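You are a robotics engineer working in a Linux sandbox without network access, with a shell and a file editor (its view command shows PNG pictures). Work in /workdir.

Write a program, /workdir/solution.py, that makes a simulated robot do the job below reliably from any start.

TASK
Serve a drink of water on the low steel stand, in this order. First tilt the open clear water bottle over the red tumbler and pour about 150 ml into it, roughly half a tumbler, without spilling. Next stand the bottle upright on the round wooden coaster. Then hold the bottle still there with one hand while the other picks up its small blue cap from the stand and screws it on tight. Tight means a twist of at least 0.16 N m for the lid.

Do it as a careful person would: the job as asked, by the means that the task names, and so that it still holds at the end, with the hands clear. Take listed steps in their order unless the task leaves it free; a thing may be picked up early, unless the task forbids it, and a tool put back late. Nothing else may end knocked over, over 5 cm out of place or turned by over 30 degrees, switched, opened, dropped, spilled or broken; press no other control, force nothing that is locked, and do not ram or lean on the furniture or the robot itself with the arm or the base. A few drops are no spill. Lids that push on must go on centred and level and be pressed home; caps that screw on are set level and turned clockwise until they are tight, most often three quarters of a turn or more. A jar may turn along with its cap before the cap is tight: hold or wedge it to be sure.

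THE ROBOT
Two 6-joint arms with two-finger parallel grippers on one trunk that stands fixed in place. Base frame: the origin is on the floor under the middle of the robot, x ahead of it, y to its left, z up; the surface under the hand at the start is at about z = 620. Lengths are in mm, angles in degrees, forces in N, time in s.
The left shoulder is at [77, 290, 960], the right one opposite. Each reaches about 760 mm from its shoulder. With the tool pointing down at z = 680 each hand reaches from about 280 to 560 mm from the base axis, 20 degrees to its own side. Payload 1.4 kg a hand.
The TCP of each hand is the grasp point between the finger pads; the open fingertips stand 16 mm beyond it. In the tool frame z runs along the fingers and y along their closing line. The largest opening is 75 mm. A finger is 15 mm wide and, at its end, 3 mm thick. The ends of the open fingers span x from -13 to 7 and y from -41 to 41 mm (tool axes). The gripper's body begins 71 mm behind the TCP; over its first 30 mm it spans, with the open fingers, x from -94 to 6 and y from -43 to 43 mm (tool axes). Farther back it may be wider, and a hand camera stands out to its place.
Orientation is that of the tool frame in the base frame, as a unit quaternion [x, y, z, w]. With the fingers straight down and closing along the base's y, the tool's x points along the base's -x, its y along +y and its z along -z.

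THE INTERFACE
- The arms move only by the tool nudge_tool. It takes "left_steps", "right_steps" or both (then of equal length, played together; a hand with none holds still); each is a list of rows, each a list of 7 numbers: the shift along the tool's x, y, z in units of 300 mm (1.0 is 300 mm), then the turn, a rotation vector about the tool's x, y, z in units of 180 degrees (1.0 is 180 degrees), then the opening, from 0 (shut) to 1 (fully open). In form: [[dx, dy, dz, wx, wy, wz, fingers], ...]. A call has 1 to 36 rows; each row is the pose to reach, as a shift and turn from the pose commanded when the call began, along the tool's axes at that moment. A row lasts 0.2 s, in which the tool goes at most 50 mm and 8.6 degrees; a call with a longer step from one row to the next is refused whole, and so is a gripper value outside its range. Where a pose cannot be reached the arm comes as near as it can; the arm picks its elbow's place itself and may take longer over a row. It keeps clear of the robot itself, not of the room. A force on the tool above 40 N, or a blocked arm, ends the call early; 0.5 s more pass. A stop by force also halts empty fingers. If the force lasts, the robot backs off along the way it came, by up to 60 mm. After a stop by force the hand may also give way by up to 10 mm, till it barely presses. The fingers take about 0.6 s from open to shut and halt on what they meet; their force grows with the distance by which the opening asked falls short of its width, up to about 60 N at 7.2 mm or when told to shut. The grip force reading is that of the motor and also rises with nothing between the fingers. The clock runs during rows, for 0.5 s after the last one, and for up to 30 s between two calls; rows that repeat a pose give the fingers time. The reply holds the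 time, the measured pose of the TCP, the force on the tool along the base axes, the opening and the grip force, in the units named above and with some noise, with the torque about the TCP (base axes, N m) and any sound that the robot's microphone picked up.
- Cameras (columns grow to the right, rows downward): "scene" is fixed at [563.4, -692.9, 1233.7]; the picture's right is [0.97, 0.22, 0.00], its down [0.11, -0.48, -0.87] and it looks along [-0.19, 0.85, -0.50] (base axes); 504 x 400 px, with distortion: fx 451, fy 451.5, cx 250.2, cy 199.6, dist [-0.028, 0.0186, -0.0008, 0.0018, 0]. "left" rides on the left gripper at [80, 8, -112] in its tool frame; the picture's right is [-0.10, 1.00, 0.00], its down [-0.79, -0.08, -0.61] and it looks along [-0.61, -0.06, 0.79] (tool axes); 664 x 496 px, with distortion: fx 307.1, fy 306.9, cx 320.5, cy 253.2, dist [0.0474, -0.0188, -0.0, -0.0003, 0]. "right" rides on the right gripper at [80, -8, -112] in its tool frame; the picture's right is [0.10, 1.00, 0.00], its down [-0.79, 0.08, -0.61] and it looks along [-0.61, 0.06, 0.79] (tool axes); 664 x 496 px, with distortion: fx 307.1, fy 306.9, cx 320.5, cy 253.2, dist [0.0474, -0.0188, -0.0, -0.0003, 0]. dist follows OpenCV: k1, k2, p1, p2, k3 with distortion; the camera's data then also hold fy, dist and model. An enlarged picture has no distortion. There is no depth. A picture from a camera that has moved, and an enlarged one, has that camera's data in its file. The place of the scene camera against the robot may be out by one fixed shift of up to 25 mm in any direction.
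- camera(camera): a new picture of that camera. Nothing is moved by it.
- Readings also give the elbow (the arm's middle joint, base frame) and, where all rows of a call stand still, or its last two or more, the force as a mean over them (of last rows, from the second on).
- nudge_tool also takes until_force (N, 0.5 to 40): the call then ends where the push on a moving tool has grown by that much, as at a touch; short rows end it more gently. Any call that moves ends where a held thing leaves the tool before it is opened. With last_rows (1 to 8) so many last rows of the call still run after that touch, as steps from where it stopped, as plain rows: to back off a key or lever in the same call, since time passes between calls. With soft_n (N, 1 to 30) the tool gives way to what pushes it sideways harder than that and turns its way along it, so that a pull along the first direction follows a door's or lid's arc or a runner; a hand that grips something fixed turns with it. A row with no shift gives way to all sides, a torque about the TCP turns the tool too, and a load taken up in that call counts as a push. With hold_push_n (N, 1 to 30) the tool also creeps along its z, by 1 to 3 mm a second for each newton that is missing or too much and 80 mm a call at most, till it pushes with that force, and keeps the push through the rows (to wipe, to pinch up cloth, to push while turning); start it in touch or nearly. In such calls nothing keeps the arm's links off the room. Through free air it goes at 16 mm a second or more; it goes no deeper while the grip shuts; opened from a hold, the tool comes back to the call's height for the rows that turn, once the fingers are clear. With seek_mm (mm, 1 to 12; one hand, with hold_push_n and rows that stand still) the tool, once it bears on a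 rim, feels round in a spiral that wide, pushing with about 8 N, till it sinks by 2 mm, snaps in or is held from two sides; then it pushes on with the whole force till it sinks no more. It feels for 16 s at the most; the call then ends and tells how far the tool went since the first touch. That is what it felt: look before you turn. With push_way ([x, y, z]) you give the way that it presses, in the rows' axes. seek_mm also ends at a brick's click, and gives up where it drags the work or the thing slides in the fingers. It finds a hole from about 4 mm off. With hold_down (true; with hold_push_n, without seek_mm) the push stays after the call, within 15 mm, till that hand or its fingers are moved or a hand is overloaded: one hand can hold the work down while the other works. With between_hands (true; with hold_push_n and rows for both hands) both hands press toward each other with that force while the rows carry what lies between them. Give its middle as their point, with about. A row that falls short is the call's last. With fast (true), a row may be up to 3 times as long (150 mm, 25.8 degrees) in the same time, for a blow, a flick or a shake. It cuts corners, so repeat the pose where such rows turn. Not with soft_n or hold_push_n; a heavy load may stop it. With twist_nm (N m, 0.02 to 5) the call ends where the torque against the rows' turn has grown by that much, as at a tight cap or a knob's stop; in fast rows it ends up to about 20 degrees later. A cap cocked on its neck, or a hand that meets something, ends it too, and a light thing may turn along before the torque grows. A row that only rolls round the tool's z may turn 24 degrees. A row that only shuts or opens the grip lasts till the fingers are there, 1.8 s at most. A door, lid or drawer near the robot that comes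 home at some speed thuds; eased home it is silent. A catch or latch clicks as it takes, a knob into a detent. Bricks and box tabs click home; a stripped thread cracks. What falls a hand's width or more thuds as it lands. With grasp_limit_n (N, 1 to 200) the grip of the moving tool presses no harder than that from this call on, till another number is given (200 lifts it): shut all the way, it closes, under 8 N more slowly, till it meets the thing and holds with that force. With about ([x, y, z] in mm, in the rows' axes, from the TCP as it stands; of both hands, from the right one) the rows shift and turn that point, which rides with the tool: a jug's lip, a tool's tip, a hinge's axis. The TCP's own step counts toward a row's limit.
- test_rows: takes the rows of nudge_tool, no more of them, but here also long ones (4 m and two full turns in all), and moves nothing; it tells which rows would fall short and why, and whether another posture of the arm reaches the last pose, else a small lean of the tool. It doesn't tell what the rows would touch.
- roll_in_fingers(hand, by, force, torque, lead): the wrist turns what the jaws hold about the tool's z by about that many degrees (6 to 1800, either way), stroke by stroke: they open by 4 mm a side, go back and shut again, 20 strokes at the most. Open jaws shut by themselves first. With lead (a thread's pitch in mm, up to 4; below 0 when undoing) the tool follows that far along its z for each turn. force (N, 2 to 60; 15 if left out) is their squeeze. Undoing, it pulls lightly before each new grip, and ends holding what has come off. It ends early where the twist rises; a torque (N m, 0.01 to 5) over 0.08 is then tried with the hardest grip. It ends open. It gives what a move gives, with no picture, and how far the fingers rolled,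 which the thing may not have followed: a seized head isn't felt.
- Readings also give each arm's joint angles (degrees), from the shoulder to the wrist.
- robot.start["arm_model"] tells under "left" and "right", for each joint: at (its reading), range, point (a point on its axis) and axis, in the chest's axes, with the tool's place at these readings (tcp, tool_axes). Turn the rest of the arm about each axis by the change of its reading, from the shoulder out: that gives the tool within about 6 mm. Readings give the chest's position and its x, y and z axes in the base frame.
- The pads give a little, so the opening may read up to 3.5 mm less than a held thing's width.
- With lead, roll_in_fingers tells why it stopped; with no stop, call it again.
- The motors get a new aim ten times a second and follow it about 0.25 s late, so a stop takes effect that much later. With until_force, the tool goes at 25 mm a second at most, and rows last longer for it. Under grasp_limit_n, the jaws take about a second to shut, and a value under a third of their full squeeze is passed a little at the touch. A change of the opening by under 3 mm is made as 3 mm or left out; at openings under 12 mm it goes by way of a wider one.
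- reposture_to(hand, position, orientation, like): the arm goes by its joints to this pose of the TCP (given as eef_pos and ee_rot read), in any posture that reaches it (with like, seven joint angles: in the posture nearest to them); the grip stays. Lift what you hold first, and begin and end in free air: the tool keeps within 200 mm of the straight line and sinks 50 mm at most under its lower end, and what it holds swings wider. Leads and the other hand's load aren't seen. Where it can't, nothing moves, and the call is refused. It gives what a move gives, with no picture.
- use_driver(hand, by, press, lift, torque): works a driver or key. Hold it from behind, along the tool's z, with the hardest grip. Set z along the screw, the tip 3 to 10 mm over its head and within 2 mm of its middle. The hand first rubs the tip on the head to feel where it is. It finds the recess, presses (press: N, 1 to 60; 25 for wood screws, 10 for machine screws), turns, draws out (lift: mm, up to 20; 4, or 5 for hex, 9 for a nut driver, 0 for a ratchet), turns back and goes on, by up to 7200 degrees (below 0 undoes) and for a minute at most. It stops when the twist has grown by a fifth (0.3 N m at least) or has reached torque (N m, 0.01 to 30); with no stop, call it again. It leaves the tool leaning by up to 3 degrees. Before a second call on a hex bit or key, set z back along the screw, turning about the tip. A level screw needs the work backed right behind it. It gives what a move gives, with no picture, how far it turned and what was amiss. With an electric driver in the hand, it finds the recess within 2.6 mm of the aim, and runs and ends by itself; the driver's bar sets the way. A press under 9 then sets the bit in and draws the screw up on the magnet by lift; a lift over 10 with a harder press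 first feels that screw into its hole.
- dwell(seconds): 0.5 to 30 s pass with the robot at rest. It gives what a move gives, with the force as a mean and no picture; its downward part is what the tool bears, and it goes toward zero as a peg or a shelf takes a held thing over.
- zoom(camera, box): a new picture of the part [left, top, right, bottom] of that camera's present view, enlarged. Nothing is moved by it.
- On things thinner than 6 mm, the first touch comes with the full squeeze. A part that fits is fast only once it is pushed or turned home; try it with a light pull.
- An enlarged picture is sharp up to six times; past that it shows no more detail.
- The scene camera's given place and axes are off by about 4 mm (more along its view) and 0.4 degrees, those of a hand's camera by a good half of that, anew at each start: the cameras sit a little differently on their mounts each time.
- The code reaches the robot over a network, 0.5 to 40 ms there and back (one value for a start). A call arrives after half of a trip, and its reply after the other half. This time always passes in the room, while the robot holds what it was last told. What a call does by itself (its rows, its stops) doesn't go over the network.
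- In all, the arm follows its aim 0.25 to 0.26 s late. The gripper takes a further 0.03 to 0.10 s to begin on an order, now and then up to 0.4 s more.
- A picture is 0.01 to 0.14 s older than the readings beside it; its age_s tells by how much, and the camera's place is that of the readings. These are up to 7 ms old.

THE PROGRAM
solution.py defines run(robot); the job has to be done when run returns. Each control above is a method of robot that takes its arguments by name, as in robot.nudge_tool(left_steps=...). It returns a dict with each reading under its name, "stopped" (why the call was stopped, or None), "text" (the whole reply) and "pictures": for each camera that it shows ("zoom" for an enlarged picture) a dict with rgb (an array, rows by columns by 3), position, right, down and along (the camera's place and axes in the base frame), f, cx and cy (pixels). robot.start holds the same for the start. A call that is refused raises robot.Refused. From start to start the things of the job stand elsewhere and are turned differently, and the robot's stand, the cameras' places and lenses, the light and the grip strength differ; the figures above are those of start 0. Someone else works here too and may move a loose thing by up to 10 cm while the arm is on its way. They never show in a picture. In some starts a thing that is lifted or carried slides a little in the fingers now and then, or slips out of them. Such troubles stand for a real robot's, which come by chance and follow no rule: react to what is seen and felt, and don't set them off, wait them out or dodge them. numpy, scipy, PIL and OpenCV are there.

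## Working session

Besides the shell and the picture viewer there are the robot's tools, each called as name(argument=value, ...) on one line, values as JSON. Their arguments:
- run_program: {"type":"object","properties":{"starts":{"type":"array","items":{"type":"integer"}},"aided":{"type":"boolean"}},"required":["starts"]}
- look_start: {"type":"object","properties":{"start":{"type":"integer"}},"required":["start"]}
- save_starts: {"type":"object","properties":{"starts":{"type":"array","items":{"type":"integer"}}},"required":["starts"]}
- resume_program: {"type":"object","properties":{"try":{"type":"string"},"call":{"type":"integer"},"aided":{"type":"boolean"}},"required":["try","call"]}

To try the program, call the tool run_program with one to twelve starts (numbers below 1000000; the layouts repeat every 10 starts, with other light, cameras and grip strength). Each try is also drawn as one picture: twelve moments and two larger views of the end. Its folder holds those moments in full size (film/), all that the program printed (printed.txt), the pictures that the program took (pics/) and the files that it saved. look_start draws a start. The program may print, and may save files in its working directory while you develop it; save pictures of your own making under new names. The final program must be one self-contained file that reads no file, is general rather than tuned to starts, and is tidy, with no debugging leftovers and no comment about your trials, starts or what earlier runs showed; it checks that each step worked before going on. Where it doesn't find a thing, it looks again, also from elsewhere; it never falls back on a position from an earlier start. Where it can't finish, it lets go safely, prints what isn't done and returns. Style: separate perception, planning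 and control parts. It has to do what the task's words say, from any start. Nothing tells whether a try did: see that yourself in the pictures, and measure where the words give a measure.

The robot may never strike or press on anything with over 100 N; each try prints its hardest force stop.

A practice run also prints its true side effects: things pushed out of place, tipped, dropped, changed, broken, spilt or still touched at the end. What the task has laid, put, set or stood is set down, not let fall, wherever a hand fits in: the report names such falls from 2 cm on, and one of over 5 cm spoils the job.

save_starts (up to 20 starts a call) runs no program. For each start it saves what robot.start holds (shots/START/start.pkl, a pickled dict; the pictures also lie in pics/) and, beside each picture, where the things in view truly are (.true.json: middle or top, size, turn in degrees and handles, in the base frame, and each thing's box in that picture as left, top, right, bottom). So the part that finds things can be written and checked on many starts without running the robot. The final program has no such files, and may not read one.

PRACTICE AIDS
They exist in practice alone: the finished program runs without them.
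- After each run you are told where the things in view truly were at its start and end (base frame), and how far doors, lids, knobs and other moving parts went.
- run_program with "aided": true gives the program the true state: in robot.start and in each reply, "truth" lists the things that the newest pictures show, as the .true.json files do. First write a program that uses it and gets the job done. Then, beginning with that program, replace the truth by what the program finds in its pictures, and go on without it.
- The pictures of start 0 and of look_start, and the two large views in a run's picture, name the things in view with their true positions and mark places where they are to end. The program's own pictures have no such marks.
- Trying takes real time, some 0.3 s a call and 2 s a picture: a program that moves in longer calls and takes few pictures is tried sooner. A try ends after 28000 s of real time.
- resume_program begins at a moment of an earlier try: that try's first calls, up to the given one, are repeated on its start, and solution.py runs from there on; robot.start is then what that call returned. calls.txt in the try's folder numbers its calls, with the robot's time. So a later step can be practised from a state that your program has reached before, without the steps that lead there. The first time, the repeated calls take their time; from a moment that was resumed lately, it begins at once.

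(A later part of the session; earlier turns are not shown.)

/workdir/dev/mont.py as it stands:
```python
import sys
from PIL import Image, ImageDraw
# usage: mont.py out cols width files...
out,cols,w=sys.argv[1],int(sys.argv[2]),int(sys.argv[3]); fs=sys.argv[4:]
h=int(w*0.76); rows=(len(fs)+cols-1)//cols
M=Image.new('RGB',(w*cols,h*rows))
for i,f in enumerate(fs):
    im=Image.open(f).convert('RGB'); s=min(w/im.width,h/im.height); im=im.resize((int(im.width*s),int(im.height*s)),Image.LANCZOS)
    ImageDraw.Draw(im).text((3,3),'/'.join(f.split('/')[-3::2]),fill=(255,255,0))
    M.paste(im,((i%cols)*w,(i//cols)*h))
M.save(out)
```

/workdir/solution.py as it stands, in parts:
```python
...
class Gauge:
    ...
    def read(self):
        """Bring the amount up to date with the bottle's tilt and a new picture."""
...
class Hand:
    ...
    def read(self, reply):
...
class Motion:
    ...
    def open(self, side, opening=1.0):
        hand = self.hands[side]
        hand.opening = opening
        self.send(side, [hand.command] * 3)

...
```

```bash
cd /workdir; R=runs/053_start68988/pics; Q=runs/053_start69099/pics; ls $R | grep -E '^(29[0-9]|30[0-9]|28[0-9]).*png' | tr '\n' ' '; python3 dev/mont.py /tmp/m2.png 4 400 $R/233_left.png $R/247_left.png $R/286_left.png $R/291_left.png $R/298_left.png $R/304_left.png $Q/037_left.png $Q/051_left.png
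```

```text
283_right.png 286_left.png 287_zoom.png 288_zoom.png 291_left.png 292_zoom.png 293_zoom.png 298_left.png 299_zoom.png 300_zoom.png 304_left.png 305_zoom.png 306_zoom.png 308_left.png 309_zoom.png 
```

View /tmp/m2.png

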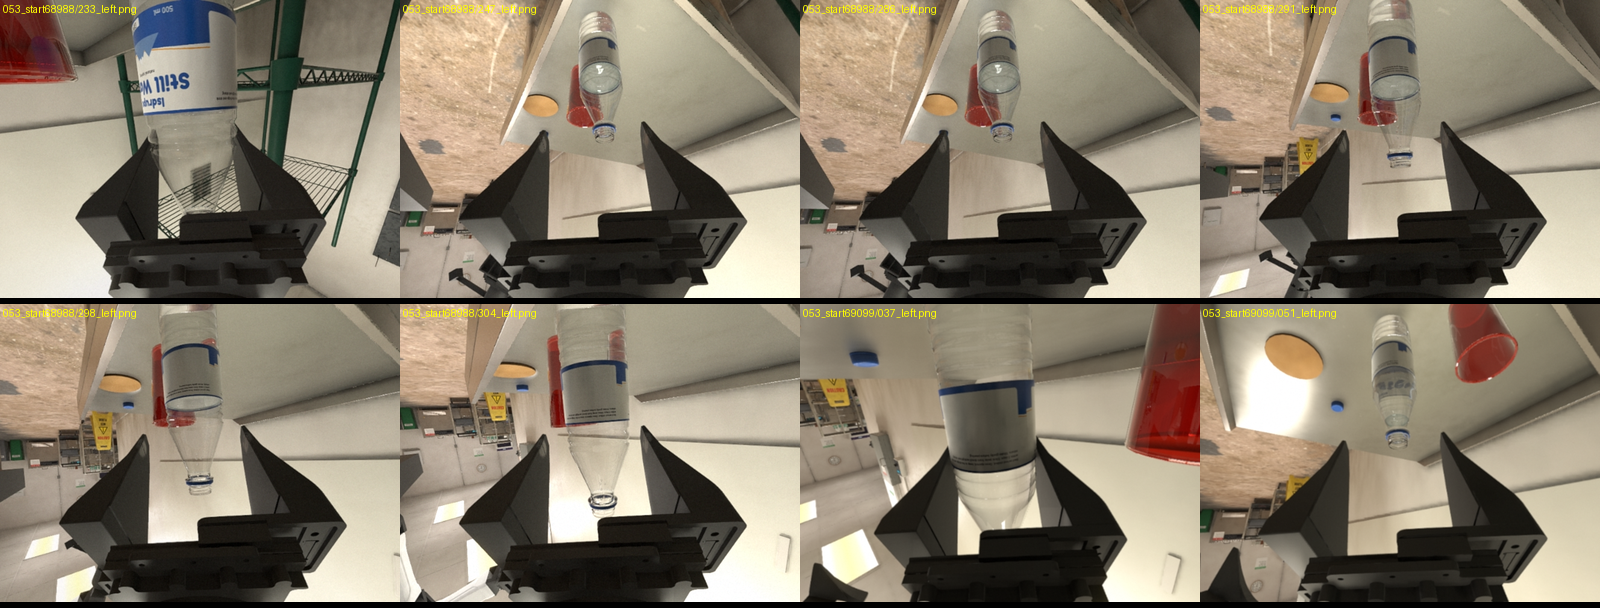

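```bash
cd /workdir; cmp solution.py runs/053_start69099/solution.py && echo "same as tested"; grep -nE "^(import|from) " solution.py; grep -nE "pickle|truth|\bnote\b|imwrite|TODO|[^._]open\(" solution.py; grep -n "print(" solution.py; awk 'length>120' solution.py | wc -l; python3 - <<'EOF'
import ast,re
s=open('/workdir/solution.py').read(); t=ast.parse(s)
names=[n.name for n in ast.walk(t) if isinstance(n,(ast.FunctionDef,ast.ClassDef))]
print('unused:',[n for n in names if len(re.findall(r'\b'+n+r'\b',s))<2 and not n.startswith('__')])
EOF
tail -5 solution.py
```

```text
same as tested
7:from collections import namedtuple
8:from contextlib import contextmanager, suppress
9:from copy import copy
10:from functools import partial, reduce
11:from itertools import product
13:import cv2
14:import numpy as np
15:from scipy.linalg import block_diag
16:from scipy.ndimage import gaussian_filter
17:from scipy.spatial import cKDTree
18:from scipy.spatial.transform import Rotation
1252:    def open(self, side, opening=1.0):
1488:        print(f"The tumbler holds about {gauge.amount:.0f} ml.")
1721:                print(f"Trying again: {setback}.")
1746:                print(f"Stopped: {cause}. Not done: {', '.join(name for name, _ in steps[index:])}.")
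1748:        print("Done: the water is poured, and the bottle stands on the coaster with its cap tight.")
0
unused: []
        print("Done: the water is poured, and the bottle stands on the coaster with its cap tight.")


def run(robot):
    Job(robot).run()
```

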